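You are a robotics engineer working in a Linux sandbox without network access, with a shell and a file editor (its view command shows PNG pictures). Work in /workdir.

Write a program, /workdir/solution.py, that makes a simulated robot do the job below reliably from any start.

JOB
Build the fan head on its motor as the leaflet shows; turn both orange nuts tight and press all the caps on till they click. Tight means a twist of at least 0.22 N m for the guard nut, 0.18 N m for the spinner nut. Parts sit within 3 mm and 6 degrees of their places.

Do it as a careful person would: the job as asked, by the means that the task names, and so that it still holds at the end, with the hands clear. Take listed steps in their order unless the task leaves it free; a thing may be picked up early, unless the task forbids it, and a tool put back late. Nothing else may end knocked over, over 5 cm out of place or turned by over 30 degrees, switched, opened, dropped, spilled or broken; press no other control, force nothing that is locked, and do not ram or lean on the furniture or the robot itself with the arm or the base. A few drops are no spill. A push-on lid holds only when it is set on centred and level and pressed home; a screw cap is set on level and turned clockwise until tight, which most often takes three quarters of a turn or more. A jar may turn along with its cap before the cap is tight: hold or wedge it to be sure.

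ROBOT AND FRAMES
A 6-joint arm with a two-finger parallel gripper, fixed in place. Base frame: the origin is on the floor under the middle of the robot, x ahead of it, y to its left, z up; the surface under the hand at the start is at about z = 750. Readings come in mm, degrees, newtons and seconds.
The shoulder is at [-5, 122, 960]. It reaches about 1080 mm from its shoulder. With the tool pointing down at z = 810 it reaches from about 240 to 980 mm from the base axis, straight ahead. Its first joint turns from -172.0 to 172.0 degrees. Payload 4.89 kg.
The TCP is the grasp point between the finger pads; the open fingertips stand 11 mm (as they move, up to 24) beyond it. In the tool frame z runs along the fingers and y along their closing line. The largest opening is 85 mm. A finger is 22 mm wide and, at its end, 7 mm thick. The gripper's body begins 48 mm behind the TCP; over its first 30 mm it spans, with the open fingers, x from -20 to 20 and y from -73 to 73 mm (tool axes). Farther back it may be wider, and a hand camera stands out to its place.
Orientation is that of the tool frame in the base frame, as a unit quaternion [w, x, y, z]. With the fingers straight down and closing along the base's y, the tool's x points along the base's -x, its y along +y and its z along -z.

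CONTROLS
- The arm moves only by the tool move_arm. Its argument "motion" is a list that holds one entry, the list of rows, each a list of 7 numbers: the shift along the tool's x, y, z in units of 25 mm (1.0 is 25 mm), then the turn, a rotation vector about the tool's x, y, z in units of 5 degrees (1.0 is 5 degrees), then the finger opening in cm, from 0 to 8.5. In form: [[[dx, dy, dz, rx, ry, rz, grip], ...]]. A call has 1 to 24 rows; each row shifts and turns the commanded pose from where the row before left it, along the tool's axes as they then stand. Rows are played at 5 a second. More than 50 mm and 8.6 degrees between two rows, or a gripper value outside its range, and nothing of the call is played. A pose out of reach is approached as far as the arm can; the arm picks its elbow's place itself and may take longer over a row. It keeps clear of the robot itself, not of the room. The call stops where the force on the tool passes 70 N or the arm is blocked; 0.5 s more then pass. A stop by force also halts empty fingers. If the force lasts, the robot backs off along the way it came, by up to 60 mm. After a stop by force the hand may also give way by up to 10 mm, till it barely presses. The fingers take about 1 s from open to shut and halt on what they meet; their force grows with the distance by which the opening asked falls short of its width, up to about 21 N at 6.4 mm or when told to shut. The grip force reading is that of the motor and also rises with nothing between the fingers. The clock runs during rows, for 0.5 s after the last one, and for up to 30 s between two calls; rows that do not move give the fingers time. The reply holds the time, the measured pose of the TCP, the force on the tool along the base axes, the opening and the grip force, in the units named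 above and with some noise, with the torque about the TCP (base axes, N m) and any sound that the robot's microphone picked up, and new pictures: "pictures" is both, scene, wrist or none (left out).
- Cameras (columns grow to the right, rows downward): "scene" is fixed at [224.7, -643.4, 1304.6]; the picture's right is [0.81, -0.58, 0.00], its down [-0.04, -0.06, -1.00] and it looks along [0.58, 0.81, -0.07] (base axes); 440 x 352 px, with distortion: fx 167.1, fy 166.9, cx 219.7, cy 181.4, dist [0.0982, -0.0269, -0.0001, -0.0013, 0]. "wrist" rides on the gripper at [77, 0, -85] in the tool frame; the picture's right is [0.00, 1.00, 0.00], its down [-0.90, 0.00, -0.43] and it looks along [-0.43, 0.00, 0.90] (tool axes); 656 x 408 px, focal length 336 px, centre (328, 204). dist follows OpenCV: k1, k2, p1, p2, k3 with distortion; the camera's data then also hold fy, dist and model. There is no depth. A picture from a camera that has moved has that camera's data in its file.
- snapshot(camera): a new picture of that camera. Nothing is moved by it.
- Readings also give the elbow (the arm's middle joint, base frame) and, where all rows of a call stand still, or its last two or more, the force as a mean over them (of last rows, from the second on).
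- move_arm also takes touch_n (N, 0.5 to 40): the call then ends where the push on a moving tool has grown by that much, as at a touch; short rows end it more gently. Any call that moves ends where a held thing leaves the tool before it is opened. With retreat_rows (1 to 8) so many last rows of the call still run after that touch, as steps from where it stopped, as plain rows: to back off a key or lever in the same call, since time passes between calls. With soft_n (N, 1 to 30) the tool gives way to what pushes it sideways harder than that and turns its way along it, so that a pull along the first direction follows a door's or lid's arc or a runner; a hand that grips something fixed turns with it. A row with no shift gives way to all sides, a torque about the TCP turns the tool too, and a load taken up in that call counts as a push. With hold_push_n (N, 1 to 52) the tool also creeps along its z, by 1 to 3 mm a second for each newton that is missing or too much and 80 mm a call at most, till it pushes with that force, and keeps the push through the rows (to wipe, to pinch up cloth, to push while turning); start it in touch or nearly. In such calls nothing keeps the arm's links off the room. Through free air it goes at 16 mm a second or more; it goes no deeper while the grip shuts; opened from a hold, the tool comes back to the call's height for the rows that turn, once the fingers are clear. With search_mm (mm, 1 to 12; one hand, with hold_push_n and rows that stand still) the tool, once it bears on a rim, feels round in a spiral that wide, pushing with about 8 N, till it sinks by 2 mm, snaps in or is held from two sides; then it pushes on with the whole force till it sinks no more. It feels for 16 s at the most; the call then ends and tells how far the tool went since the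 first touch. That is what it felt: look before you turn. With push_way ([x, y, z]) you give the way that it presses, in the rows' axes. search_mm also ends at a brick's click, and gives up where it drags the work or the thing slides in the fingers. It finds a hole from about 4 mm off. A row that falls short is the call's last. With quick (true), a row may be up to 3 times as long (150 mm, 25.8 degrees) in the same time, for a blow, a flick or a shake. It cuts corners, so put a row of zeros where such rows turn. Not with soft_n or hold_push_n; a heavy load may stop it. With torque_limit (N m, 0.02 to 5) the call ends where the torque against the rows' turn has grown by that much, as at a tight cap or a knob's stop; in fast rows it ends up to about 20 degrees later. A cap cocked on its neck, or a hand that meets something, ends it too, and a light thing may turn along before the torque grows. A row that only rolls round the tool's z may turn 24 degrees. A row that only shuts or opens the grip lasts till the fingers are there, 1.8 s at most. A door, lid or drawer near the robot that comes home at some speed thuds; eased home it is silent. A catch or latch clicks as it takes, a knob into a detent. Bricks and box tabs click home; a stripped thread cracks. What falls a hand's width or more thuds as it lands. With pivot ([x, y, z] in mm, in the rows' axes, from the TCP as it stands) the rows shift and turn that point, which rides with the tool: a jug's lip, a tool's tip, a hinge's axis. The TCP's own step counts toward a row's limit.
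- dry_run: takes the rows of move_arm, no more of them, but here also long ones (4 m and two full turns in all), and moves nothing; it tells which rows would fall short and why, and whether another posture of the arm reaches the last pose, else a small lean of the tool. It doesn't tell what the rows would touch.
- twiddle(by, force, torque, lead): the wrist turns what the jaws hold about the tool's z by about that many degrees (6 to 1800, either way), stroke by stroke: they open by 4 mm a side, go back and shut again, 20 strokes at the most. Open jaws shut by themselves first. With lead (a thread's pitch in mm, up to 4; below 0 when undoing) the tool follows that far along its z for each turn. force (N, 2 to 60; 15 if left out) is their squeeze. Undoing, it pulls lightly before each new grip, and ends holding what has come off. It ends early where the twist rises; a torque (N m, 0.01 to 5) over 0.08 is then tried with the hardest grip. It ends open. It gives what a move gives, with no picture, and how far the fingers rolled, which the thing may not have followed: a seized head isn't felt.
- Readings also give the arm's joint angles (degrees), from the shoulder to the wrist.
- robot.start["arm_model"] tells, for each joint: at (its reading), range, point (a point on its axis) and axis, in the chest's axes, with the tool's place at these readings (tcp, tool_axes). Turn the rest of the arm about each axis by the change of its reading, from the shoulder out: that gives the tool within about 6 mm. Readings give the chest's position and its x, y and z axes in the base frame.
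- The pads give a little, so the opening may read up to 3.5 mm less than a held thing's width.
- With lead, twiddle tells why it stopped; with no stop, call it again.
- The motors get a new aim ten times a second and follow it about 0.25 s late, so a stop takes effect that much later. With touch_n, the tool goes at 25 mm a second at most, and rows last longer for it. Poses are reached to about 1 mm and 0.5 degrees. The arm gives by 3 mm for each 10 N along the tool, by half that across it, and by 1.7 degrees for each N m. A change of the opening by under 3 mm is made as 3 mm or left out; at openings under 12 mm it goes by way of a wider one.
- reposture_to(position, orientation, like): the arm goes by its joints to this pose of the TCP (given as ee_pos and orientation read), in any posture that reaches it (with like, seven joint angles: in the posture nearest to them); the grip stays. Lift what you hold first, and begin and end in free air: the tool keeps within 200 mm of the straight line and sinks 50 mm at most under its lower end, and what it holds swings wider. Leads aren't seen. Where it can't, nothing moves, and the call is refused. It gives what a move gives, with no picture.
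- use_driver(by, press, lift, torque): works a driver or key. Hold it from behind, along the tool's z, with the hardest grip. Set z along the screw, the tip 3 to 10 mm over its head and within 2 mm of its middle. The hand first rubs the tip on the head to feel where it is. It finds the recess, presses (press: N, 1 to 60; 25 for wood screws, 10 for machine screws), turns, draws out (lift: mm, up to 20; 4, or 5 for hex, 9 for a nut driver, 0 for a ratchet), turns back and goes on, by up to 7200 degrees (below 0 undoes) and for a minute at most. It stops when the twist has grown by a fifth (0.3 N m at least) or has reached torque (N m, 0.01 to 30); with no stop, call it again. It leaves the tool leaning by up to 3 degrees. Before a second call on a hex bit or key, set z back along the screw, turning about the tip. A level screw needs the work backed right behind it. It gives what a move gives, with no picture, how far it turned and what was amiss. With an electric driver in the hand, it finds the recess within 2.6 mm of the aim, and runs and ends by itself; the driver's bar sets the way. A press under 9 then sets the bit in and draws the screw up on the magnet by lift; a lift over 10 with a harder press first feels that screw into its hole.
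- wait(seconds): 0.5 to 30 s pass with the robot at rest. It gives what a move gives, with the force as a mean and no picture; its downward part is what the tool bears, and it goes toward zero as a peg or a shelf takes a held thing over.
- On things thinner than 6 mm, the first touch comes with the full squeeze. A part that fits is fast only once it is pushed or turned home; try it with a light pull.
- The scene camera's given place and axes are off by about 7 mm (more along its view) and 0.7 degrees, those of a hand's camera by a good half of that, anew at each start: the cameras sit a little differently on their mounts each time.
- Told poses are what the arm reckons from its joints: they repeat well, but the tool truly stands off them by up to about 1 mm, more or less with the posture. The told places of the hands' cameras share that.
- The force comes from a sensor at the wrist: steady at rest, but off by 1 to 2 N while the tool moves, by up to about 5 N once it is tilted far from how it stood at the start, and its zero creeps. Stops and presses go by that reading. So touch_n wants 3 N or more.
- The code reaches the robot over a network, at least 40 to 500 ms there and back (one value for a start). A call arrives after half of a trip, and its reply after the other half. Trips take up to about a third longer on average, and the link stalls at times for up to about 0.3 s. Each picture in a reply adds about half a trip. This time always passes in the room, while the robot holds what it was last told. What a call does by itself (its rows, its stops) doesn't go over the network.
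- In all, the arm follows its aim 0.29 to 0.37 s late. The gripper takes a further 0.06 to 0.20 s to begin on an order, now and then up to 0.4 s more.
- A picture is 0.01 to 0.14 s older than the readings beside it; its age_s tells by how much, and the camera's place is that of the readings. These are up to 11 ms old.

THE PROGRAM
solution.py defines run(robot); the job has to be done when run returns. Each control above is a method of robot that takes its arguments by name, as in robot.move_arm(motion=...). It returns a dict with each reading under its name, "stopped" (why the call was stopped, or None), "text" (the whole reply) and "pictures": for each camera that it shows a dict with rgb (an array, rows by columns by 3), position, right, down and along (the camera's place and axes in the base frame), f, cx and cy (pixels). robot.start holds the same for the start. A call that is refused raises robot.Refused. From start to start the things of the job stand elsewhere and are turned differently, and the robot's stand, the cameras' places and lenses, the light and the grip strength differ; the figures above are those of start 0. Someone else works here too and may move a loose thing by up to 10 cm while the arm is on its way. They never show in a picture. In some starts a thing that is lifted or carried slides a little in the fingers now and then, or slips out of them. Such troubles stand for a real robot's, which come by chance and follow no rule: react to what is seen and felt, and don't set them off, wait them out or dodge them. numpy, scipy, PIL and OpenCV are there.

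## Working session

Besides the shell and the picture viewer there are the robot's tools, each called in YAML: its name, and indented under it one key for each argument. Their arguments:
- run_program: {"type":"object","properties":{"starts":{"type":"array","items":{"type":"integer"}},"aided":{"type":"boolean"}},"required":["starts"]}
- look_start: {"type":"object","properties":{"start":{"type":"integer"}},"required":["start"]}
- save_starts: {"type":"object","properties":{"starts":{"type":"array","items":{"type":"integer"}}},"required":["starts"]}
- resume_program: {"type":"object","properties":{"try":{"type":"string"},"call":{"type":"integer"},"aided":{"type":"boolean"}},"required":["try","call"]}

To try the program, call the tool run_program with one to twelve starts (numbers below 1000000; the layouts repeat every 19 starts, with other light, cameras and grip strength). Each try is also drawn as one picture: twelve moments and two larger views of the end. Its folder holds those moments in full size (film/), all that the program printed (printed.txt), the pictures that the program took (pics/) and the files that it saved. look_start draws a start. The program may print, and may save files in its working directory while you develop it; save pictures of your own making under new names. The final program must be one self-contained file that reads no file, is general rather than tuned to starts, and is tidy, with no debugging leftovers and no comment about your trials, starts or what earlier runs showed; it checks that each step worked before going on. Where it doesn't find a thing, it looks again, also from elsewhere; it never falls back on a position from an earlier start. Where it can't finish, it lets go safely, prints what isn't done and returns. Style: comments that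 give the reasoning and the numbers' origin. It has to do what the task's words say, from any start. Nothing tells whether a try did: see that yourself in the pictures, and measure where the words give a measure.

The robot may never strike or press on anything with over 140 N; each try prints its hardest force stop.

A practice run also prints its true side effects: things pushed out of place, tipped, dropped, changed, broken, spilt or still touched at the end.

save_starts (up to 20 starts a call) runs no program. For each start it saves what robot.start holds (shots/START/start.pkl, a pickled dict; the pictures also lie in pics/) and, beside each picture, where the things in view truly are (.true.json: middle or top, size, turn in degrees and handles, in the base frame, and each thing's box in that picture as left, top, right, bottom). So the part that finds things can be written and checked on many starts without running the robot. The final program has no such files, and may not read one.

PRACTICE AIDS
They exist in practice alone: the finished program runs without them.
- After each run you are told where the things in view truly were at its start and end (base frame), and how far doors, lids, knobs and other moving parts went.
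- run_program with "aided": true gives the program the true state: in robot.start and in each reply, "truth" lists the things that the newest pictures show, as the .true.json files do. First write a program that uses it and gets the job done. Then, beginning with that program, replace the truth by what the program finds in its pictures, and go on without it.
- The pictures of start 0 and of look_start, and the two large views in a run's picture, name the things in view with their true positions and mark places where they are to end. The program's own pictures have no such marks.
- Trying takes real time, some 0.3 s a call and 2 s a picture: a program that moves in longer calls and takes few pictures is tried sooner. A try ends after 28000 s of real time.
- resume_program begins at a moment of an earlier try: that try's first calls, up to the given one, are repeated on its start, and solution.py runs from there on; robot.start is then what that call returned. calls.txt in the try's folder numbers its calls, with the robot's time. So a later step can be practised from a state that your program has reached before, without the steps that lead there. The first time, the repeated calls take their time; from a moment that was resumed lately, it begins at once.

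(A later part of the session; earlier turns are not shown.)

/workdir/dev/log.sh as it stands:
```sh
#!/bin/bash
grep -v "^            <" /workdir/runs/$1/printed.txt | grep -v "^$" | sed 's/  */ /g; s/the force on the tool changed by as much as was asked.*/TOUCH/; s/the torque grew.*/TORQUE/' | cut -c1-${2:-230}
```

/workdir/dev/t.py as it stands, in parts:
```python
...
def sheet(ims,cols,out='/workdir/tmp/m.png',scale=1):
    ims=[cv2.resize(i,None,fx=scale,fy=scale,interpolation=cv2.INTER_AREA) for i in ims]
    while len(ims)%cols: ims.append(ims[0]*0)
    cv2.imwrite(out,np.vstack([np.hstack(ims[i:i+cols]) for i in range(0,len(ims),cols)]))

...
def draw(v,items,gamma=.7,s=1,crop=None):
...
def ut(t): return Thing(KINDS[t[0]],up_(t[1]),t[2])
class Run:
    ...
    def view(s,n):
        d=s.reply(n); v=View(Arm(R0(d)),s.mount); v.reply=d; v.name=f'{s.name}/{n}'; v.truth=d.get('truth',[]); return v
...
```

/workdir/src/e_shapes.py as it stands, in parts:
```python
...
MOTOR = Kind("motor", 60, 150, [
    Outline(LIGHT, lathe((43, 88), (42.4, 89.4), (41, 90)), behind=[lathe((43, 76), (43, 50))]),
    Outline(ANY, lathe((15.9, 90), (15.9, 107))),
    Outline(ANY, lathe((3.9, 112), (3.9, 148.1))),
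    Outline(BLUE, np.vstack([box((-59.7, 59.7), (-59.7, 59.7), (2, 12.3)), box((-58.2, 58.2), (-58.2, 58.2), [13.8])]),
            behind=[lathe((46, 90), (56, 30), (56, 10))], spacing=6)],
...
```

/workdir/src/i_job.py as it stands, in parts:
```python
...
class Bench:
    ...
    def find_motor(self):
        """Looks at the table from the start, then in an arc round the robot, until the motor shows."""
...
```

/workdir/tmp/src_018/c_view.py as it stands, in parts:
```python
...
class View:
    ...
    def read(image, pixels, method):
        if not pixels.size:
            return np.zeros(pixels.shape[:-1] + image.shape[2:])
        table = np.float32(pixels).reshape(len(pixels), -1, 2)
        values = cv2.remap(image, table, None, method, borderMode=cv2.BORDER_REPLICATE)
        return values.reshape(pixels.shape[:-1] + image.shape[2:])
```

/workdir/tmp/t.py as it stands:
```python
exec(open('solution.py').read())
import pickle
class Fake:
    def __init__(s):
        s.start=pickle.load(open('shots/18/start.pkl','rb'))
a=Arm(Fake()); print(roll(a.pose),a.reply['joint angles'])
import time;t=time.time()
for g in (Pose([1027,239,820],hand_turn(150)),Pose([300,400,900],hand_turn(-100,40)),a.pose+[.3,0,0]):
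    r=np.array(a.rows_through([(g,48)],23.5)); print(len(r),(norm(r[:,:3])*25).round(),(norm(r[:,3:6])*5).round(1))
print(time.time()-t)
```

run_program:
  starts: [10,11,17,100,101,102,103,104,105,106,107,108]
  aided: true

```text
start 10: the program ran to its end; ended at 1144 s after 364 calls; force stops 0; side effects: none; picture: runs/019_start10/film.png
truly, at the start (base frame, mm): rear guard middle [444.0, 751.0, 784.0], turned -15.0 degrees; guard washer middle [608.0, 693.0, 768.0], turned -45.0 degrees; vane hub middle [827.0, 474.0, 766.0], turned -45.0 degrees; fan vane middle [454.0, 518.0, 775.0], turned 45.0 degrees; fan vane middle [504.0, 468.0, 775.0], turned 45.0 degrees; fan vane middle [553.0, 419.0, 775.0], turned 45.0 degrees; fan vane middle [603.0, 369.0, 775.0], turned 45.0 degrees; fan vane middle [652.0, 320.0, 775.0], turned 45.0 degrees; clamp disc middle [771.0, 417.0, 769.0], turned -45.0 degrees; front guard middle [885.0, 310.0, 786.0], turned -15.0 degrees; guard nut middle [548.0, 633.0, 765.0], turned -45.0 degrees; spinner nut middle [692.0, 414.0, 769.0], turned -142.0 degrees; rim cap middle [701.0, 270.0, 765.0], turned -45.0 degrees; rim cap middle [687.0, 230.0, 765.0], turned 88.0 degrees; rim cap middle [765.0, 206.0, 765.0], turned -45.0 degrees; hub cap middle [810.0, 159.0, 769.0], turned -45.0 degrees
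truly, at the end (base frame, mm): rear guard middle [667.0, 534.0, 874.0], turned -45.0 degrees; guard washer middle [667.0, 534.0, 852.0], turned -61.0 degrees; vane hub middle [668.0, 534.0, 884.0], turned -54.0 degrees; fan vane middle [620.0, 552.0, 887.0], turned 158.0 degrees; fan vane middle [666.0, 584.0, 887.0], turned 92.0 degrees; fan vane middle [640.0, 492.0, 887.0], turned -123.0 degrees; fan vane middle [699.0, 495.0, 887.0], turned -51.0 degrees; fan vane middle [715.0, 551.0, 887.0], turned 21.0 degrees; clamp disc middle [667.0, 534.0, 894.0], turned -36.0 degrees; front guard middle [666.0, 535.0, 916.0], turned 15.0 degrees; guard nut middle [668.0, 534.0, 861.0], turned -122.0 degrees; rim cap middle [745.0, 455.0, 898.0], turned -155.0 degrees; rim cap middle [589.0, 613.0, 898.0], turned 177.0 degrees; rim cap middle [637.0, 427.0, 898.0], turned 13.0 degrees; rim cap middle [697.0, 641.0, 898.0], turned -16.0 degrees; rim cap middle [560.0, 506.0, 898.0], turned 114.0 degrees
_hold  => None moved [-0.1  0.1  0.6] turned [-0.1 -1.3 -0. ]
 359   1130   lower 5 => True [ -2.3  -1.  181.6] goal [ -2.1  -0.9 182. ]
 362   1138        [ -1.5  -0.7 214.9] F [-1.6, -2.2, 22.9] w 0.0 heard: snap
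 362   1138   press [666.  534.1 950.4] => 949.53 
 363   1142   check_seat hub cap => <hub cap [ -2.3  -1.3 180.7] yaw 29.4 tilt 0.9 q 0.61> 
The fan head is built: both nuts are tight and all caps have clicked.
                                                                                                                                                                                                                                                                                                                                                                                                                                                                                                                                                                                                                                                                                                                                                                                                                                                                                                                                                                                                                                                                                                                                                                                                                                                                                                                                                                                                                                                                                                                                                                                                                                                                                                                                                                                                                                                                                                                                                                                                                                                                                built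 20 clicks 7 cpu 77 ['17:inspect none', '31:put down spinner nut']

start 11: the program ran to its end; ended at 1157 s after 400 calls; force stops 0; side effects: none; picture: runs/019_start11/film.png
truly, at the start (base frame, mm): rear guard middle [409.0, 645.0, 784.0], turned -15.0 degrees; drive collar middle [463.0, 477.0, 769.0], turned -45.0 degrees; vane hub middle [792.0, 368.0, 766.0], turned -45.0 degrees; fan vane middle [419.0, 412.0, 775.0], turned 45.0 degrees; fan vane middle [468.0, 362.0, 775.0], turned 45.0 degrees; fan vane middle [518.0, 313.0, 775.0], turned 45.0 degrees; fan vane middle [567.0, 263.0, 775.0], turned 45.0 degrees; fan vane middle [617.0, 214.0, 775.0], turned 45.0 degrees; clamp disc middle [735.0, 311.0, 769.0], turned -45.0 degrees; front guard middle [850.0, 204.0, 786.0], turned -15.0 degrees; guard nut middle [531.0, 472.0, 765.0], turned 46.0 degrees; spinner nut middle [651.0, 303.0, 769.0], turned 109.0 degrees; rim cap middle [767.0, -30.0, 757.0], turned -152.0 degrees; rim cap middle [369.0, 461.0, 765.0], turned -45.0 degrees; rim cap middle [695.0, 88.0, 765.0], turned 103.0 degrees; rim cap middle [213.0, 534.0, 757.0], turned 136.0 degrees
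truly, at the end (base frame, mm): rear guard middle [633.0, 429.0, 874.0], turned -45.0 degrees; guard washer middle [633.0, 429.0, 852.0], turned -60.0 degrees; vane hub middle [633.0, 428.0, 884.0], turned -40.0 degrees; fan vane middle [583.0, 435.0, 887.0], turned 172.0 degrees; fan vane middle [675.0, 456.0, 887.0], turned 34.0 degrees; fan vane middle [616.0, 381.0, 887.0], turned -110.0 degrees; fan vane middle [670.0, 394.0, 887.0], turned -44.0 degrees; fan vane middle [624.0, 478.0, 887.0], turned 100.0 degrees; clamp disc middle [633.0, 428.0, 894.0], turned -36.0 degrees; front guard middle [632.0, 429.0, 916.0], turned 15.0 degrees; guard nut middle [633.0, 428.0, 861.0], turned 44.0 degrees; rim cap middle [662.0, 536.0, 898.0], turned -33.0 degrees; rim cap middle [554.0, 507.0, 898.0], turned 178.0 degrees; rim cap middle [604.0, 322.0, 898.0], turned 164.0 degrees; rim cap middle [740.0, 458.0, 898.0], turned -28.0 degrees; rim cap middle [711.0, 350.0, 898.0], turned -23.0 degrees
oal [ -0.2   0.4 182. ]
 398   1152        [ -0.1   0.1 214.7] F [-3.5, -1.8, 24.2] w 0.0 heard: snap
 398   1152   press [632.2 428.4 949.6] => 948.53 
 399   1155   check_seat hub cap => <hub cap [ -0.3   0.4 180.9] yaw 30.2 tilt 0.2 q 0.62> 
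The fan head is built: both nuts are tight and all caps have clicked.
                                                                                                                                                                                                                                                                                                                                                                                                                                                                                                                                                                                                                                                                                                                                                                                                                                                                                                                                                                                                                                                                                                                                                                                                                                                                                                                                                                                                                                                                                                                                                                                                                                                                                                                                                                                                                                                                                                                                                                                                                                                                                built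 20 clicks 7 cpu 87 ['23:put down guard nut', '33:put down spinner nut', '63:grasp failed', '209:grasp failed', '215:grasp failed', '217:inspect none', '327:SLIP rim cap row 13:']

start 17: the program ran to its end; ended at 1053 s after 384 calls; force stops 0; side effects: none; picture: runs/019_start17/film.png
truly, at the start (base frame, mm): rear guard middle [479.0, 716.0, 784.0], turned -15.0 degrees; vane hub middle [863.0, 438.0, 766.0], turned -45.0 degrees; fan vane middle [490.0, 482.0, 775.0], turned 45.0 degrees; fan vane middle [539.0, 433.0, 775.0], turned 45.0 degrees; fan vane middle [589.0, 383.0, 775.0], turned 45.0 degrees; fan vane middle [638.0, 334.0, 775.0], turned 45.0 degrees; fan vane middle [687.0, 284.0, 775.0], turned 45.0 degrees; clamp disc middle [806.0, 382.0, 769.0], turned -45.0 degrees; front guard middle [921.0, 274.0, 786.0], turned -15.0 degrees; guard nut middle [583.0, 597.0, 765.0], turned -45.0 degrees; spinner nut middle [712.0, 371.0, 769.0], turned -137.0 degrees; rim cap middle [736.0, 190.0, 765.0], turned -166.0 degrees; rim cap middle [711.0, 169.0, 757.0], turned -20.0 degrees; rim cap middle [800.0, 171.0, 765.0], turned -45.0 degrees; hub cap middle [845.0, 124.0, 769.0], turned -45.0 degrees
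truly, at the end (base frame, mm): rear guard middle [703.0, 499.0, 874.0], turned -46.0 degrees; guard washer middle [703.0, 499.0, 852.0], turned -61.0 degrees; vane hub middle [704.0, 498.0, 884.0], turned -47.0 degrees; fan vane middle [749.0, 521.0, 887.0], turned 28.0 degrees; fan vane middle [697.0, 548.0, 887.0], turned 99.0 degrees; fan vane middle [654.0, 507.0, 887.0], turned 171.0 degrees; fan vane middle [736.0, 460.0, 887.0], turned -51.0 degrees; fan vane middle [677.0, 456.0, 887.0], turned -123.0 degrees; clamp disc middle [703.0, 498.0, 894.0], turned -35.0 degrees; front guard middle [702.0, 499.0, 916.0], turned 14.0 degrees; guard nut middle [703.0, 499.0, 861.0], turned -99.0 degrees; rim cap middle [626.0, 579.0, 898.0], turned -74.0 degrees; rim cap middle [673.0, 392.0, 898.0], turned -151.0 degrees; rim cap middle [780.0, 419.0, 898.0], turned 69.0 degrees; rim cap middle [734.0, 606.0, 898.0], turned -1.0 degrees; rim cap middle [811.0, 526.0, 898.0], turned 163.0 degrees
urned [-0.  -0.5 -0. ]
 379   1040   lower 5 => True [ -0.9  -0.8 181.8] goal [ -1.3  -0.3 182. ]
 382   1048        [ -0.8  -0.2 215. ] F [-2.2, -0.8, 22.8] w 0.0 heard: snap
 382   1048   press [702.5 499.3 950.4] => 949.63 
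 383   1051   check_seat hub cap => <hub cap [ -0.9  -0.5 181. ] yaw 29.1 tilt 0.3 q 0.73> 
The fan head is built: both nuts are tight and all caps have clicked.
                                                                                                                                                                                                                                                                                                                                                                                                                                                                                                                                                                                                                                                                                                                                                                                                                                                                                                                                                                                                                                                                                                                                                                                                                                                                                                                                                                                                                                                                                                                                                                                                                                                                                                                                                                                                                                                                                                                                                                                                                                                                                built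 20 clicks 7 cpu 72 ['25:put down spinner nut', '104:SLIP drive collar row 13:', '185:SLIP vane row 10:']

start 100: the program ran to its end; ended at 1237 s after 399 calls; force stops 0; side effects: none; picture: runs/019_start100/film.png
truly, at the start (base frame, mm): rear guard middle [515.0, 751.0, 784.0], turned -15.0 degrees; drive collar middle [569.0, 583.0, 769.0], turned -45.0 degrees; vane hub middle [898.0, 474.0, 766.0], turned -45.0 degrees; fan vane middle [525.0, 518.0, 775.0], turned 45.0 degrees; fan vane middle [574.0, 468.0, 775.0], turned 45.0 degrees; fan vane middle [624.0, 419.0, 775.0], turned 45.0 degrees; fan vane middle [673.0, 369.0, 775.0], turned 45.0 degrees; fan vane middle [723.0, 320.0, 775.0], turned 45.0 degrees; clamp disc middle [841.0, 417.0, 769.0], turned -45.0 degrees; front guard middle [956.0, 310.0, 786.0], turned -15.0 degrees; guard nut middle [619.0, 633.0, 765.0], turned -45.0 degrees; rim cap middle [433.0, 500.0, 757.0], turned -55.0 degrees; rim cap middle [355.0, 603.0, 757.0], turned 1.0 degrees; rim cap middle [415.0, 581.0, 765.0], turned 1.0 degrees; hub cap middle [880.0, 159.0, 769.0], turned -45.0 degrees
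truly, at the end (base frame, mm): rear guard middle [738.0, 534.0, 874.0], turned -45.0 degrees; guard washer middle [738.0, 534.0, 852.0], turned -13.0 degrees; vane hub middle [739.0, 535.0, 884.0], turned -46.0 degrees; fan vane middle [689.0, 542.0, 887.0], turned 172.0 degrees; fan vane middle [714.0, 491.0, 887.0], turned -122.0 degrees; fan vane middle [784.0, 558.0, 887.0], turned 29.0 degrees; fan vane middle [775.0, 500.0, 887.0], turned -43.0 degrees; fan vane middle [730.0, 584.0, 887.0], turned 101.0 degrees; clamp disc middle [739.0, 534.0, 894.0], turned -36.0 degrees; front guard middle [737.0, 534.0, 916.0], turned 15.0 degrees; guard nut middle [739.0, 534.0, 861.0], turned -59.0 degrees; rim cap middle [845.0, 563.0, 898.0], turned -144.0 degrees; rim cap middle [709.0, 427.0, 898.0], turned -155.0 degrees; rim cap middle [817.0, 456.0, 898.0], turned 80.0 degrees; rim cap middle [660.0, 613.0, 898.0], turned -88.0 degrees; rim cap middle [767.0, 641.0, 898.0], turned -132.0 degrees
r 5 => True [ -1.1  -0.8 181.5] goal [ -1.4  -1.2 182. ]
 397   1232        [ -1.2  -1.2 205.1] F [0.8, 0.4, -0.4] w 46.8 heard: snap
 398   1235   check_seat hub cap => <hub cap [ -1.3  -0.8 181. ] yaw 30.2 tilt 0.4 q 0.67> 
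The fan head is built: both nuts are tight and all caps have clicked.
                                                                                                                                                                                                                                                                                                                                                                                                                                                                                                                                                                                                                                                                                                                                                                                                                                                                                                                                                                                                                                                                                                                                                                                                                                                                                                                                                                                                                                                                                                                                                                                                                                                                                                                                                                                                                                                                                                                                                                                                                                                                                built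 20 clicks 7 cpu 134 ['26:put down spinner nut', '37:put down vane hub', '60:search guard washer True', '119:inspect none', '196:search vane True', '310:search rim cap True', '354:put down rim cap']

start 101: the program ran to its end; ended at 1119 s after 362 calls; force stops 0; side effects: none; picture: runs/019_start101/film.png
truly, at the start (base frame, mm): rear guard middle [373.0, 751.0, 784.0], turned -15.0 degrees; guard washer middle [537.0, 693.0, 768.0], turned -45.0 degrees; drive collar middle [428.0, 583.0, 769.0], turned -45.0 degrees; vane hub middle [757.0, 474.0, 766.0], turned -45.0 degrees; fan vane middle [383.0, 518.0, 775.0], turned 45.0 degrees; fan vane middle [433.0, 468.0, 775.0], turned 45.0 degrees; fan vane middle [482.0, 419.0, 775.0], turned 45.0 degrees; fan vane middle [532.0, 369.0, 775.0], turned 45.0 degrees; fan vane middle [581.0, 320.0, 775.0], turned 45.0 degrees; clamp disc middle [700.0, 417.0, 769.0], turned -45.0 degrees; front guard middle [815.0, 310.0, 786.0], turned -15.0 degrees; guard nut middle [503.0, 595.0, 765.0], turned 26.0 degrees; spinner nut middle [648.0, 366.0, 769.0], turned -45.0 degrees; rim cap middle [631.0, 270.0, 765.0], turned -45.0 degrees; rim cap middle [657.0, 192.0, 765.0], turned 35.0 degrees; rim cap middle [217.0, 653.0, 765.0], turned -86.0 degrees
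truly, at the end (base frame, mm): rear guard middle [597.0, 535.0, 874.0], turned -45.0 degrees; guard washer middle [597.0, 534.0, 852.0], turned -60.0 degrees; vane hub middle [598.0, 534.0, 884.0], turned -48.0 degrees; fan vane middle [591.0, 584.0, 887.0], turned 98.0 degrees; fan vane middle [633.0, 498.0, 887.0], turned -45.0 degrees; fan vane middle [643.0, 556.0, 887.0], turned 26.0 degrees; fan vane middle [571.0, 492.0, 887.0], turned -124.0 degrees; fan vane middle [549.0, 547.0, 887.0], turned 164.0 degrees; clamp disc middle [597.0, 534.0, 894.0], turned -36.0 degrees; front guard middle [598.0, 535.0, 916.0], turned 15.0 degrees; guard nut middle [597.0, 534.0, 861.0], turned 23.0 degrees; rim cap middle [627.0, 642.0, 898.0], turned -31.0 degrees; rim cap middle [568.0, 428.0, 898.0], turned 20.0 degrees; rim cap middle [490.0, 506.0, 898.0], turned -177.0 degrees; rim cap middle [519.0, 614.0, 898.0], turned 180.0 degrees; rim cap middle [705.0, 563.0, 898.0], turned -31.0 degrees
0
 355   1101   check_hold  => None moved [-0.3  0.   0.3] turned [ 0.  -1.3 -0. ]
 357   1105   lower 5 => True [ -0.8   0.7 182.3] goal [ -0.7   0.  182. ]
 360   1114        [  0.   -0.2 214.9] F [-1.0, -1.5, 23.0] w 0.0 heard: snap
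 360   1114   press [597.2 534.4 950.6] => 949.73 
 361   1117   check_seat hub cap => <hub cap [ -0.5   0.8 180.5] yaw 29.7 tilt 0.3 q 0.66> 
The fan head is built: both nuts are tight and all caps have clicked.
                                                                                                                                                                                                                                                                                                                                                                                                                                                                                                                                                                                                                                                                                                                                                                                                                                                                                                                                                                                                                                                                                                                                                                                                                                                                                                                                                                                                                                                                                                                                                                                                                                                                                                                                                                                                                                                                                                                                                                                                                                                                                built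 20 clicks 7 cpu 65 ['23:put down guard nut']

start 102: the program ran to its end; ended at 1130 s after 372 calls; force stops 0; side effects: none; picture: runs/019_start102/film.png
truly, at the start (base frame, mm): rear guard middle [409.0, 786.0, 784.0], turned -15.0 degrees; guard washer middle [573.0, 728.0, 768.0], turned -45.0 degrees; vane hub middle [759.0, 554.0, 766.0], turned -135.0 degrees; fan vane middle [419.0, 553.0, 775.0], turned 45.0 degrees; fan vane middle [468.0, 504.0, 775.0], turned 45.0 degrees; fan vane middle [518.0, 454.0, 775.0], turned 45.0 degrees; fan vane middle [567.0, 405.0, 775.0], turned 45.0 degrees; fan vane middle [617.0, 355.0, 775.0], turned 45.0 degrees; clamp disc middle [735.0, 453.0, 769.0], turned -45.0 degrees; front guard middle [850.0, 345.0, 786.0], turned -15.0 degrees; guard nut middle [513.0, 668.0, 765.0], turned -45.0 degrees; spinner nut middle [684.0, 401.0, 769.0], turned -45.0 degrees; rim cap middle [699.0, 223.0, 765.0], turned 123.0 degrees; rim cap middle [630.0, 254.0, 757.0], turned 164.0 degrees; rim cap middle [730.0, 242.0, 765.0], turned -45.0 degrees; hub cap middle [774.0, 194.0, 769.0], turned -45.0 degrees
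truly, at the end (base frame, mm): rear guard middle [634.0, 569.0, 874.0], turned -46.0 degrees; guard washer middle [633.0, 569.0, 852.0], turned -54.0 degrees; vane hub middle [633.0, 570.0, 884.0], turned -125.0 degrees; fan vane middle [682.0, 584.0, 887.0], turned 15.0 degrees; fan vane middle [631.0, 620.0, 887.0], turned 94.0 degrees; fan vane middle [663.0, 530.0, 887.0], turned -53.0 degrees; fan vane middle [585.0, 583.0, 887.0], turned 166.0 degrees; fan vane middle [605.0, 528.0, 887.0], turned -124.0 degrees; clamp disc middle [633.0, 569.0, 894.0], turned -50.0 degrees; front guard middle [633.0, 569.0, 916.0], turned 14.0 degrees; guard nut middle [633.0, 569.0, 861.0], turned -115.0 degrees; rim cap middle [526.0, 541.0, 898.0], turned -84.0 degrees; rim cap middle [711.0, 490.0, 898.0], turned -159.0 degrees; rim cap middle [604.0, 462.0, 898.0], turned -167.0 degrees; rim cap middle [556.0, 648.0, 898.0], turned -39.0 degrees; rim cap middle [663.0, 676.0, 898.0], turned 9.0 degrees
.1  0.  -0. ]
 367   1116   lower 5 => True [ -0.4   0.2 181.6] goal [ -0.2   0.1 182. ]
 370   1124        [ -0.4   0.5 214.9] F [-2.4, -1.3, 21.4] w 0.0 heard: snap
 370   1124   press [632.9 569.2 950.5] => 949.63 
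 371   1128   check_seat hub cap => <hub cap [ -0.1   0.5 180.6] yaw 29.6 tilt 0.5 q 0.73> 
The fan head is built: both nuts are tight and all caps have clicked.
                                                                                                                                                                                                                                                                                                                                                                                                                                                                                                                                                                                                                                                                                                                                                                                                                                                                                                                                                                                                                                                                                                                                                                                                                                                                                                                                                                                                                                                                                                                                                                                                                                                                                                                                                                                                                                                                                                                                                                                                                                                                                built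 20 clicks 7 cpu 84 ['20:grasp failed', '22:inspect none', '36:put down vane hub', '274:search front guard False']

start 103: the program ran to its end; ended at 53 s after 13 calls; force stops 0; side effects: none; picture: runs/019_start103/film.png
truly, at the start (base frame, mm): rear guard middle [550.0, 645.0, 784.0], turned -15.0 degrees; drive collar middle [605.0, 477.0, 769.0], turned -45.0 degrees; vane hub middle [933.0, 368.0, 766.0], turned -45.0 degrees; fan vane middle [560.0, 412.0, 775.0], turned 45.0 degrees; fan vane middle [610.0, 362.0, 775.0], turned 45.0 degrees; fan vane middle [659.0, 313.0, 775.0], turned 45.0 degrees; fan vane middle [709.0, 263.0, 775.0], turned 45.0 degrees; fan vane middle [758.0, 214.0, 775.0], turned 45.0 degrees; clamp disc middle [877.0, 311.0, 769.0], turned -45.0 degrees; front guard middle [991.0, 204.0, 786.0], turned -15.0 degrees; guard nut middle [654.0, 527.0, 765.0], turned -45.0 degrees; spinner nut middle [788.0, 286.0, 769.0], turned 129.0 degrees; rim cap middle [787.0, 156.0, 765.0], turned 160.0 degrees; rim cap middle [511.0, 461.0, 765.0], turned -45.0 degrees; rim cap middle [792.0, 92.0, 757.0], turned -169.0 degrees; rim cap middle [496.0, 425.0, 765.0], turned 75.0 degrees
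truly, at the end (base frame, mm): rear guard middle [550.0, 645.0, 784.0], turned -15.0 degrees; drive collar middle [605.0, 477.0, 769.0], turned -45.0 degrees; vane hub middle [933.0, 368.0, 766.0], turned -45.0 degrees; fan vane middle [560.0, 412.0, 775.0], turned 45.0 degrees; fan vane middle [610.0, 362.0, 775.0], turned 45.0 degrees; fan vane middle [659.0, 313.0, 775.0], turned 45.0 degrees; fan vane middle [709.0, 263.0, 775.0], turned 45.0 degrees; fan vane middle [758.0, 214.0, 775.0], turned 45.0 degrees; clamp disc middle [877.0, 311.0, 769.0], turned -45.0 degrees; front guard middle [991.0, 204.0, 786.0], turned -15.0 degrees; guard nut middle [654.0, 527.0, 765.0], turned -45.0 degrees; spinner nut middle [788.0, 286.0, 769.0], turned 129.0 degrees; rim cap middle [511.0, 461.0, 765.0], turned -45.0 degrees; rim cap middle [496.0, 425.0, 765.0], turned 75.0 degrees; rim cap middle [398.0, 549.0, 765.0], turned 130.0 degrees; hub cap middle [916.0, 53.0, 769.0], turned -45.0 degrees
  12     50        [255.7 284.7 341.7] F [-0.5, -1.1, 0.4] w 85.2 out of reach, approached as far as the arm can: row 13 (row 13: the arm would meet the robot's body; short by 
  12     50   !! measure_motor the arm was sent out of reach
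Stopped: the arm was sent out of reach. Not done: rear guard, guard washer, guard nut, drive collar, vane hub, vane, clamp disc, spinner nut, front guard, rim cap, hub cap.
                                                                                                                                                                                                                                                                                                                                                                                                                                                                                                                                                                                                                                                                                                                                                                                                                                                                                                                                                                                                                                                                                                                                                                                                                                                                                                                                                                                                                                                                                                                                                                                                                                                                                                                                                                                                                                                                                                                                                                                                                                                                                built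 -1 clicks 0 cpu 8 ['12:measure_motor:the arm was sent out of reach']

start 104: the program ran to its end; ended at 1144 s after 383 calls; force stops 0; side effects: none; picture: runs/019_start104/film.png
truly, at the start (base frame, mm): rear guard middle [444.0, 680.0, 784.0], turned -15.0 degrees; guard washer middle [608.0, 622.0, 768.0], turned -45.0 degrees; drive collar middle [499.0, 513.0, 769.0], turned -45.0 degrees; vane hub middle [827.0, 403.0, 766.0], turned -45.0 degrees; fan vane middle [454.0, 447.0, 775.0], turned 45.0 degrees; fan vane middle [504.0, 398.0, 775.0], turned 45.0 degrees; fan vane middle [553.0, 348.0, 775.0], turned 45.0 degrees; fan vane middle [603.0, 299.0, 775.0], turned 45.0 degrees; fan vane middle [652.0, 249.0, 775.0], turned 45.0 degrees; clamp disc middle [771.0, 346.0, 769.0], turned -45.0 degrees; front guard middle [885.0, 239.0, 786.0], turned -15.0 degrees; guard nut middle [548.0, 562.0, 765.0], turned -45.0 degrees; spinner nut middle [705.0, 371.0, 769.0], turned 33.0 degrees; rim cap middle [733.0, 168.0, 765.0], turned -45.0 degrees; rim cap middle [473.0, 336.0, 757.0], turned -111.0 degrees; hub cap middle [810.0, 88.0, 769.0], turned -45.0 degrees
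truly, at the end (base frame, mm): rear guard middle [669.0, 463.0, 874.0], turned -45.0 degrees; guard washer middle [668.0, 463.0, 852.0], turned -60.0 degrees; vane hub middle [669.0, 464.0, 884.0], turned -53.0 degrees; fan vane middle [639.0, 423.0, 887.0], turned -128.0 degrees; fan vane middle [701.0, 425.0, 887.0], turned -50.0 degrees; fan vane middle [716.0, 482.0, 887.0], turned 22.0 degrees; fan vane middle [670.0, 514.0, 887.0], turned 87.0 degrees; fan vane middle [620.0, 476.0, 887.0], turned 166.0 degrees; clamp disc middle [668.0, 463.0, 894.0], turned -36.0 degrees; front guard middle [669.0, 463.0, 916.0], turned 15.0 degrees; guard nut middle [669.0, 463.0, 861.0], turned -60.0 degrees; rim cap middle [640.0, 356.0, 898.0], turned -94.0 degrees; rim cap middle [698.0, 571.0, 898.0], turned -14.0 degrees; rim cap middle [590.0, 542.0, 898.0], turned -142.0 degrees; rim cap middle [776.0, 492.0, 898.0], turned -45.0 degrees; rim cap middle [748.0, 385.0, 898.0], turned -20.0 degrees
 0.8 -0. ]
 378   1131   lower 5 => True [  1.5   0.5 181.5] goal [  0.7  -0.  182. ]
 381   1138        [  0.3   0.2 215. ] F [-2.4, -2.7, 25.2] w 0.0 heard: snap
 381   1138   press [668.5 463.6 951.7] => 950.93 
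 382   1142   check_seat hub cap => <hub cap [  1.    0.1 180.9] yaw 30.5 tilt 0.4 q 0.63> 
The fan head is built: both nuts are tight and all caps have clicked.
                                                                                                                                                                                                                                                                                                                                                                                                                                                                                                                                                                                                                                                                                                                                                                                                                                                                                                                                                                                                                                                                                                                                                                                                                                                                                                                                                                                                                                                                                                                                                                                                                                                                                                                                                                                                                                                                                                                                                                                                                                                                                built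 20 clicks 7 cpu 63 ['23:put down spinner nut', '197:inspect none', '203:inspect none', '218:search clamp disc True']

start 105: the program ran to its end; ended at 1091 s after 378 calls; force stops 0; side effects: none; picture: runs/019_start105/film.png
truly, at the start (base frame, mm): rear guard middle [444.0, 751.0, 784.0], turned -15.0 degrees; drive collar middle [499.0, 583.0, 769.0], turned -45.0 degrees; vane hub middle [827.0, 474.0, 766.0], turned -45.0 degrees; fan vane middle [454.0, 518.0, 775.0], turned 45.0 degrees; fan vane middle [504.0, 468.0, 775.0], turned 45.0 degrees; fan vane middle [553.0, 419.0, 775.0], turned 45.0 degrees; fan vane middle [603.0, 369.0, 775.0], turned 45.0 degrees; fan vane middle [652.0, 320.0, 775.0], turned 45.0 degrees; clamp disc middle [771.0, 417.0, 769.0], turned -45.0 degrees; front guard middle [885.0, 310.0, 786.0], turned -15.0 degrees; guard nut middle [548.0, 633.0, 765.0], turned -45.0 degrees; spinner nut middle [692.0, 414.0, 769.0], turned -142.0 degrees; rim cap middle [701.0, 270.0, 765.0], turned -45.0 degrees; rim cap middle [393.0, 549.0, 765.0], turned -156.0 degrees; rim cap middle [687.0, 230.0, 765.0], turned 88.0 degrees; rim cap middle [765.0, 206.0, 765.0], turned -45.0 degrees
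truly, at the end (base frame, mm): rear guard middle [667.0, 534.0, 874.0], turned -44.0 degrees; guard washer middle [668.0, 534.0, 852.0], turned -30.0 degrees; vane hub middle [669.0, 534.0, 884.0], turned -60.0 degrees; fan vane middle [676.0, 584.0, 887.0], turned 80.0 degrees; fan vane middle [717.0, 546.0, 887.0], turned 15.0 degrees; fan vane middle [623.0, 556.0, 887.0], turned 152.0 degrees; fan vane middle [634.0, 498.0, 887.0], turned -134.0 degrees; fan vane middle [695.0, 491.0, 887.0], turned -57.0 degrees; clamp disc middle [668.0, 533.0, 894.0], turned -50.0 degrees; front guard middle [667.0, 534.0, 916.0], turned 10.0 degrees; guard nut middle [668.0, 534.0, 861.0], turned -115.0 degrees; rim cap middle [695.0, 642.0, 898.0], turned 31.0 degrees; rim cap middle [774.0, 564.0, 898.0], turned 173.0 degrees; rim cap middle [640.0, 427.0, 898.0], turned 119.0 degrees; rim cap middle [588.0, 612.0, 898.0], turned -113.0 degrees; rim cap middle [747.0, 456.0, 898.0], turned 18.0 degrees
se now lies on the ro
 373   1077   lower 5 => True [ -1.2  -0.6 181.2] goal [ -1.   -0.4 182. ]
 376   1085        [ -0.3  -0.5 215. ] F [0.2, -2.2, 22.8] w 0.0 heard: snap
 376   1085   press [667.1 534.2 950.5] => 949.73 
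 377   1089   check_seat hub cap => <hub cap [ -1.   -0.3 180.3] yaw 30.7 tilt 0.5 q 0.67> 
The fan head is built: both nuts are tight and all caps have clicked.
                                                                                                                                                                                                                                                                                                                                                                                                                                                                                                                                                                                                                                                                                                                                                                                                                                                                                                                                                                                                                                                                                                                                                                                                                                                                                                                                                                                                                                                                                                                                                                                                                                                                                                                                                                                                                                                                                                                                                                                                                                                                                built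 20 clicks 7 cpu 70 ['23:put down spinner nut', '334:inspect none', '344:grasp failed', '346:inspect none']

start 106: the program ran to its end; ended at 1131 s after 405 calls; force stops 0; side effects: none; picture: runs/019_start106/film.png
truly, at the start (base frame, mm): rear guard middle [409.0, 645.0, 784.0], turned -15.0 degrees; guard washer middle [573.0, 587.0, 768.0], turned -45.0 degrees; drive collar middle [463.0, 477.0, 769.0], turned -45.0 degrees; vane hub middle [792.0, 368.0, 766.0], turned -45.0 degrees; fan vane middle [419.0, 412.0, 775.0], turned 45.0 degrees; fan vane middle [468.0, 362.0, 775.0], turned 45.0 degrees; fan vane middle [518.0, 313.0, 775.0], turned 45.0 degrees; fan vane middle [567.0, 263.0, 775.0], turned 45.0 degrees; fan vane middle [617.0, 214.0, 775.0], turned 45.0 degrees; clamp disc middle [735.0, 311.0, 769.0], turned -45.0 degrees; front guard middle [850.0, 204.0, 786.0], turned -15.0 degrees; guard nut middle [531.0, 472.0, 765.0], turned 46.0 degrees; spinner nut middle [651.0, 303.0, 769.0], turned 109.0 degrees; rim cap middle [369.0, 461.0, 765.0], turned -45.0 degrees; rim cap middle [695.0, 88.0, 765.0], turned 103.0 degrees; rim cap middle [730.0, 100.0, 765.0], turned -45.0 degrees
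truly, at the end (base frame, mm): rear guard middle [632.0, 429.0, 874.0], turned -45.0 degrees; vane hub middle [633.0, 429.0, 884.0], turned -46.0 degrees; fan vane middle [669.0, 393.0, 887.0], turned -44.0 degrees; fan vane middle [583.0, 438.0, 887.0], turned 170.0 degrees; fan vane middle [607.0, 385.0, 887.0], turned -122.0 degrees; fan vane middle [679.0, 448.0, 887.0], turned 22.0 degrees; fan vane middle [625.0, 478.0, 887.0], turned 100.0 degrees; clamp disc middle [633.0, 428.0, 894.0], turned -36.0 degrees; front guard middle [632.0, 429.0, 916.0], turned 15.0 degrees; guard nut middle [633.0, 428.0, 861.0], turned 41.0 degrees; rim cap middle [710.0, 350.0, 898.0], turned -62.0 degrees; rim cap middle [554.0, 508.0, 898.0], turned -45.0 degrees; rim cap middle [603.0, 322.0, 898.0], turned -46.0 degrees; rim cap middle [740.0, 457.0, 898.0], turned -31.0 degrees; rim cap middle [662.0, 536.0, 898.0], turned 97.0 degrees; hub cap middle [632.0, 429.0, 944.0], turned -15.0 degrees
0.7   0.8 181.8] goal [ -1.2   0.1 182. ]
 403   1126        [ -0.9  -0.1 214.8] F [-3.9, -4.5, 24.6] w 0.0 heard: snap
 403   1126   press [631.5 428.3 949.9] => 948.93 
 404   1129   check_seat hub cap => <hub cap [ -0.9   0.6 181.3] yaw 29.6 tilt 0.3 q 0.64> 
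The fan head is built: both nuts are tight and all caps have clicked.
                                                                                                                                                                                                                                                                                                                                                                                                                                                                                                                                                                                                                                                                                                                                                                                                                                                                                                                                                                                                                                                                                                                                                                                                                                                                                                                                                                                                                                                                                                                                                                                                                                                                                                                                                                                                                                                                                                                                                                                                                                                                                built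 20 clicks 7 cpu 89 ['24:put down guard nut', '34:put down spinner nut', '173:search vane False', '181:search vane True', '306:grasp failed', '347:inspect none']

start 107: the program ran to its end; ended at 1081 s after 368 calls; force stops 0; side effects: none; picture: runs/019_start107/film.png
truly, at the start (base frame, mm): rear guard middle [409.0, 645.0, 784.0], turned -15.0 degrees; guard washer middle [573.0, 587.0, 768.0], turned -45.0 degrees; drive collar middle [463.0, 477.0, 769.0], turned -45.0 degrees; vane hub middle [792.0, 368.0, 766.0], turned -45.0 degrees; fan vane middle [419.0, 412.0, 775.0], turned 45.0 degrees; fan vane middle [468.0, 362.0, 775.0], turned 45.0 degrees; fan vane middle [518.0, 313.0, 775.0], turned 45.0 degrees; fan vane middle [567.0, 263.0, 775.0], turned 45.0 degrees; fan vane middle [617.0, 214.0, 775.0], turned 45.0 degrees; clamp disc middle [735.0, 311.0, 769.0], turned -45.0 degrees; front guard middle [850.0, 204.0, 786.0], turned -15.0 degrees; guard nut middle [506.0, 448.0, 765.0], turned -130.0 degrees; spinner nut middle [684.0, 260.0, 769.0], turned -45.0 degrees; rim cap middle [718.0, 20.0, 757.0], turned 89.0 degrees; rim cap middle [603.0, 138.0, 757.0], turned 43.0 degrees; rim cap middle [730.0, 100.0, 765.0], turned -45.0 degrees
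truly, at the end (base frame, mm): rear guard middle [634.0, 429.0, 874.0], turned -45.0 degrees; guard washer middle [633.0, 429.0, 852.0], turned -60.0 degrees; vane hub middle [633.0, 429.0, 884.0], turned -47.0 degrees; fan vane middle [666.0, 391.0, 887.0], turned -50.0 degrees; fan vane middle [678.0, 452.0, 887.0], turned 28.0 degrees; fan vane middle [629.0, 479.0, 887.0], turned 93.0 degrees; fan vane middle [583.0, 437.0, 887.0], turned 172.0 degrees; fan vane middle [607.0, 386.0, 887.0], turned -123.0 degrees; clamp disc middle [633.0, 429.0, 894.0], turned -36.0 degrees; front guard middle [634.0, 429.0, 916.0], turned 15.0 degrees; guard nut middle [633.0, 428.0, 861.0], turned -137.0 degrees; rim cap middle [712.0, 350.0, 898.0], turned 65.0 degrees; rim cap middle [555.0, 508.0, 898.0], turned -46.0 degrees; rim cap middle [604.0, 322.0, 898.0], turned 155.0 degrees; rim cap middle [741.0, 457.0, 898.0], turned -30.0 degrees; rim cap middle [663.0, 536.0, 898.0], turned -31.0 degrees
mmanded pose now lies on the ro
 363   1068   lower 5 => True [ -0.4   1.1 181.6] goal [ -0.1   0.9 182. ]
 366   1076        [  0.3   1.4 214.6] F [-3.4, -1.5, 24.1] w 0.0 heard: snap
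 366   1076   press [633.7 429.  951.1] => 949.93 
 367   1079   check_seat hub cap => <hub cap [  0.2   1.2 180.9] yaw 30.1 tilt 0.7 q 0.58> 
The fan head is built: both nuts are tight and all caps have clicked.
                                                                                                                                                                                                                                                                                                                                                                                                                                                                                                                                                                                                                                                                                                                                                                                                                                                                                                                                                                                                                                                                                                                                                                                                                                                                                                                                                                                                                                                                                                                                                                                                                                                                                                                                                                                                                                                                                                                                                                                                                                                                                built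 20 clicks 7 cpu 75 ['15:inspect none', '29:put down guard nut', '112:search drive collar True']

start 108: the program ran to its end; ended at 1153 s after 357 calls; force stops 0; side effects: none; picture: runs/019_start108/film.png
truly, at the start (base frame, mm): rear guard middle [409.0, 645.0, 784.0], turned -15.0 degrees; guard washer middle [573.0, 587.0, 768.0], turned -45.0 degrees; drive collar middle [463.0, 477.0, 769.0], turned -45.0 degrees; vane hub middle [792.0, 368.0, 766.0], turned -45.0 degrees; fan vane middle [419.0, 412.0, 775.0], turned 45.0 degrees; fan vane middle [468.0, 362.0, 775.0], turned 45.0 degrees; fan vane middle [518.0, 313.0, 775.0], turned 45.0 degrees; fan vane middle [567.0, 263.0, 775.0], turned 45.0 degrees; fan vane middle [617.0, 214.0, 775.0], turned 45.0 degrees; clamp disc middle [735.0, 311.0, 769.0], turned -45.0 degrees; front guard middle [850.0, 204.0, 786.0], turned -15.0 degrees; guard nut middle [513.0, 527.0, 765.0], turned -45.0 degrees; spinner nut middle [692.0, 356.0, 769.0], turned -168.0 degrees; rim cap middle [264.0, 542.0, 765.0], turned 118.0 degrees; rim cap middle [339.0, 466.0, 765.0], turned 130.0 degrees; hub cap middle [774.0, 53.0, 769.0], turned -45.0 degrees
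truly, at the end (base frame, mm): rear guard middle [633.0, 428.0, 874.0], turned -46.0 degrees; guard washer middle [633.0, 428.0, 852.0], turned -60.0 degrees; vane hub middle [633.0, 428.0, 884.0], turned -48.0 degrees; fan vane middle [626.0, 478.0, 887.0], turned 99.0 degrees; fan vane middle [678.0, 450.0, 887.0], turned 27.0 degrees; fan vane middle [665.0, 389.0, 887.0], turned -51.0 degrees; fan vane middle [583.0, 436.0, 887.0], turned 171.0 degrees; fan vane middle [607.0, 385.0, 887.0], turned -121.0 degrees; clamp disc middle [633.0, 428.0, 894.0], turned -36.0 degrees; front guard middle [633.0, 429.0, 916.0], turned 15.0 degrees; guard nut middle [633.0, 428.0, 861.0], turned -60.0 degrees; rim cap middle [526.0, 400.0, 898.0], turned -114.0 degrees; rim cap middle [603.0, 321.0, 898.0], turned -11.0 degrees; rim cap middle [711.0, 349.0, 899.0], turned 149.0 degrees; rim cap middle [741.0, 455.0, 898.0], turned 74.0 degrees; rim cap middle [663.0, 534.0, 898.0], turned 29.0 degrees
 the tool changed by as much as was asked; the commanded pose now lies on the ro
 352   1138   lower 5 => True [ -0.5   0.9 181.9] goal [  0.    0.6 182. ]
 355   1147        [ -0.    0.8 214.6] F [-2.8, -2.2, 24.3] w 0.0 heard: snap
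 355   1147   press [633.4 428.  951.1] => 949.93 
 356   1151   check_seat hub cap => <hub cap [ -0.2   0.6 180.8] yaw 29.8 tilt 0.3 q 0.63> 
The fan head is built: both nuts are tight and all caps have clicked.
                                                                                                                                                                                                                                                                                                                                                                                                                                                                                                                                                                                                                                                                                                                                                                                                                                                                                                                                                                                                                                                                                                                                                                                                                                                                                                                                                                                                                                                                                                                                                                                                                                                                                                                                                                                                                                                                                                                                                                                                                                                                                built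 20 clicks 7 cpu 62 ['23:put down spinner nut']
```

```bash
cd /workdir; for r in 105 102; do dev/log.sh 019_start$r 260 | awk '/INSTALL front guard/{f=1} /INSTALL rim cap/{f=0} f' | grep -v choose; done; python - <<'E'
exec(open('dev/t.py').read())
r=Run('019_start103')
for n in sorted(r.pics):
    v=r.view(n); m=find_motor(v,758); print(n,v.hand.p,m.pose.p,round(m.quality,2))
E
```

```text
 251 705 INSTALL front guard 13 cpu 38
 253 712 measure_rear_guard => None <rear guard [-0.7 -0.6 90.4] yaw 15.9 tilt 0.3 q 0.56 err [ 0.2 -0.2 0.4] tilt 0 dyaw -0.1>
 255 718 inspect <front guard [311.7 -4.6 0. ] yaw 45.2 tilt 0.0 q 0.66 err [ 1.8 1.7 -2.4] tilt 0 dyaw 0.2> => <front guard [311.7 -7. -0. ] yaw 45.3 tilt 0.2 q 0.71 err [ 0. -0.1 -2.5] tilt 0 dyaw 0.3> 
 258 726 grasp plan cost 0.3 held [ 0. -0. 61.7] w 62 ([311.7 -7.2 61.7] yaw 105 lean 0) -> ([ -0.8 -0.6 191.2] yaw 136 lean 0) => True w 50.0
 260 734 check_hold => None moved [ 0.6 -0. 1.5] turned [ 0. 0.1 -0.8] err [-0.2 -0.3 -3.2] tilt 0 dyaw 5.3
 262 739 [ -1.3 -0.5 193.3] F [0.3, -0.4, 0.4] w 49.6 stopped in row 11: TOUCH
 262 739 lower 13 => True [ -0.5 -0.5 130.1] goal [ -0.7 -0.6 129.5]
 265 745 check_seat front guard => <front guard [ -1. -0.4 130.1] yaw 75.7 tilt 0.1 q 0.36 err [ 0.1 0.3 -2.4] tilt 0 dyaw 5.7> 
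 261 783 INSTALL front guard 13 cpu 57
 263 791 measure_rear_guard => None <rear guard [ 0.2 0.6 90.3] yaw 14.6 tilt 0.4 q 0.54 err [-0.5 0.1 0.3] tilt 0 dyaw 0.6>
 265 797 inspect <front guard [310.9 -4.8 0. ] yaw 45.0 tilt 0.0 q 0.72 err [ 0.1 1.3 -2.5] tilt 0 dyaw 0.0> => <front guard [311. -5.6 0. ] yaw 45.2 tilt 0.2 q 0.77 err [-0.4 0.6 -2.4] tilt 0 dyaw 0.2> 
 268 804 grasp plan cost 0.2 held [-0.1 0. 61.6] w 62 ([311.3 -5.5 61.7] yaw 105 lean 0) -> ([ 0.2 0.8 191.1] yaw 135 lean 0) => True w 49.9
 270 813 check_hold => None moved [2.1 1.5 1.2] turned [-2. 0.6 3. ] err [ 0.7 -1.6 -0.8] tilt 1 dyaw 1.3
 272 816 [ -1.2 0.2 209.9] F [0.1, 0.2, 0.7] w 49.9 stopped in row 4: TOUCH
 273 818 [ -1. 0.7 209.4] F [0.2, 0.4, -0.1] w 49.7 stopped in row 3: TOUCH
 273 818 lower 13 => False [ 0.3 1.2 146.5] goal [ 0.2 0.6 129.5]
 274 824 [ 0.6 0.2 195.2] F [0.0, 0.0, -0.8] w 49.7 the tool went since the first touch: [0.9, -1.2, -13.8] / stopped in row 3: it sank and bears again, or is held from two sides; the commanded pose is now the measured o
 274 824 search => False [ 2.6 -0.6 132.3]
 275 827 check_hold => None moved [-1.7 -0.9 2.3] turned [ 1.1 -0.5 1.2] err [ 0.3 0.1 -3. ] tilt 1 dyaw 0.4
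 277 832 lower 13 => True [ -0.4 0.2 130. ] goal [ 0.2 0.6 129.5]
 280 838 check_seat front guard => <front guard [ -0.2 0.1 130.1] yaw 74.6 tilt 0.2 q 0.54 err [-0.1 0.3 -2.4] tilt 0 dyaw 0.6> 
0 [ 523.3   44.4 1127.6] [771.94 414.86 758.  ] 0.46
1 [ 728.8  389.7 1047.6] [772.85 424.17 758.  ] 0.44
2 [ 656.4   57.9 1101.1] [773.94 414.54 758.  ] 0.45
3 [ 549.4  348.5 1100.9] [768.57 423.19 758.  ] 0.47
4 [ 725.4  397.5 1047.7] [772.78 424.61 758.  ] 0.43
5 [ 606.9 -249.3 1098.7] [595.52 -47.59 758.  ] 0.21
6 [ 310.8  546.3 1098.8] [502.69 666.39 758.  ] 0.39
7 [ 410.5 -488.7 1102.5] [ 282.55 -934.88  758.  ] 0.29
8 [ 455.3   38.8 1098.5] [655.44 337.98 758.  ] 0.3
9 [ 385.5  232.1 1099.3] [767.34 422.7  758.  ] 0.52
10 [ 723.3  397.7 1046.8] [772.69 424.77 758.  ] 0.41
11 [ 422.3 -164.  1102.4] [434.56  69.27 758.  ] 0.23
12 [ 255.7  284.7 1099.7] [720.34 291.23 758.  ] 0.36
```

```bash
cd /workdir; python - <<'E'
exec(open('dev/t.py').read())
ims=[]
r=Run('019_start103'); v=r.view(4); m=find_motor(v,758); ims.append(draw(v,[(MOTOR.shape,m.pose)])); v=r.view(6); m=find_motor(v,758); ims.append(draw(v,[(MOTOR.shape,m.pose)]))
r=Run('019_start105')
for e in r.log['ev']:
    if e[0] in (260,265): t=ut(e[2]); ims.append(draw(r.view(e[0]),[(t.kind.shape,t.pose)]))
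    if e[0]==265: ims.append(draw(r.view(264),[(t.kind.shape,t.pose)]))
for n in range(256,266): print(n,[(t['centre'],t['yaw'],t['tilt']) for t in r.log['calls'][n]['truth'] if t['name']=='front guard'])
r=Run('019_start102')
for e in r.log['ev']:
    if e[0] in (270,): t=ut(e[2]); ims.append(draw(r.view(e[0]),[(t.kind.shape,t.pose)]))
sheet(ims,2)
E
```

```text
256 [([885.0, 310.0, 786.0], -15.0, 0)]
257 [([885.0, 310.0, 786.0], -15.0, 0)]
258 [([885.0, 310.0, 787.0], -15.0, 0)]
259 [([759.0, 441.0, 967.0], -2.0, 2)]
260 [([668.0, 534.0, 970.0], 11.0, 0)]
261 [([668.0, 534.0, 934.0], 11.0, 0)]
262 [([667.0, 534.0, 916.0], 10.0, 0)]
263 [([667.0, 534.0, 916.0], 10.0, 0)]
264 [([667.0, 534.0, 916.0], 10.0, 0)]
265 [([667.0, 534.0, 916.0], 10.0, 0)]
```

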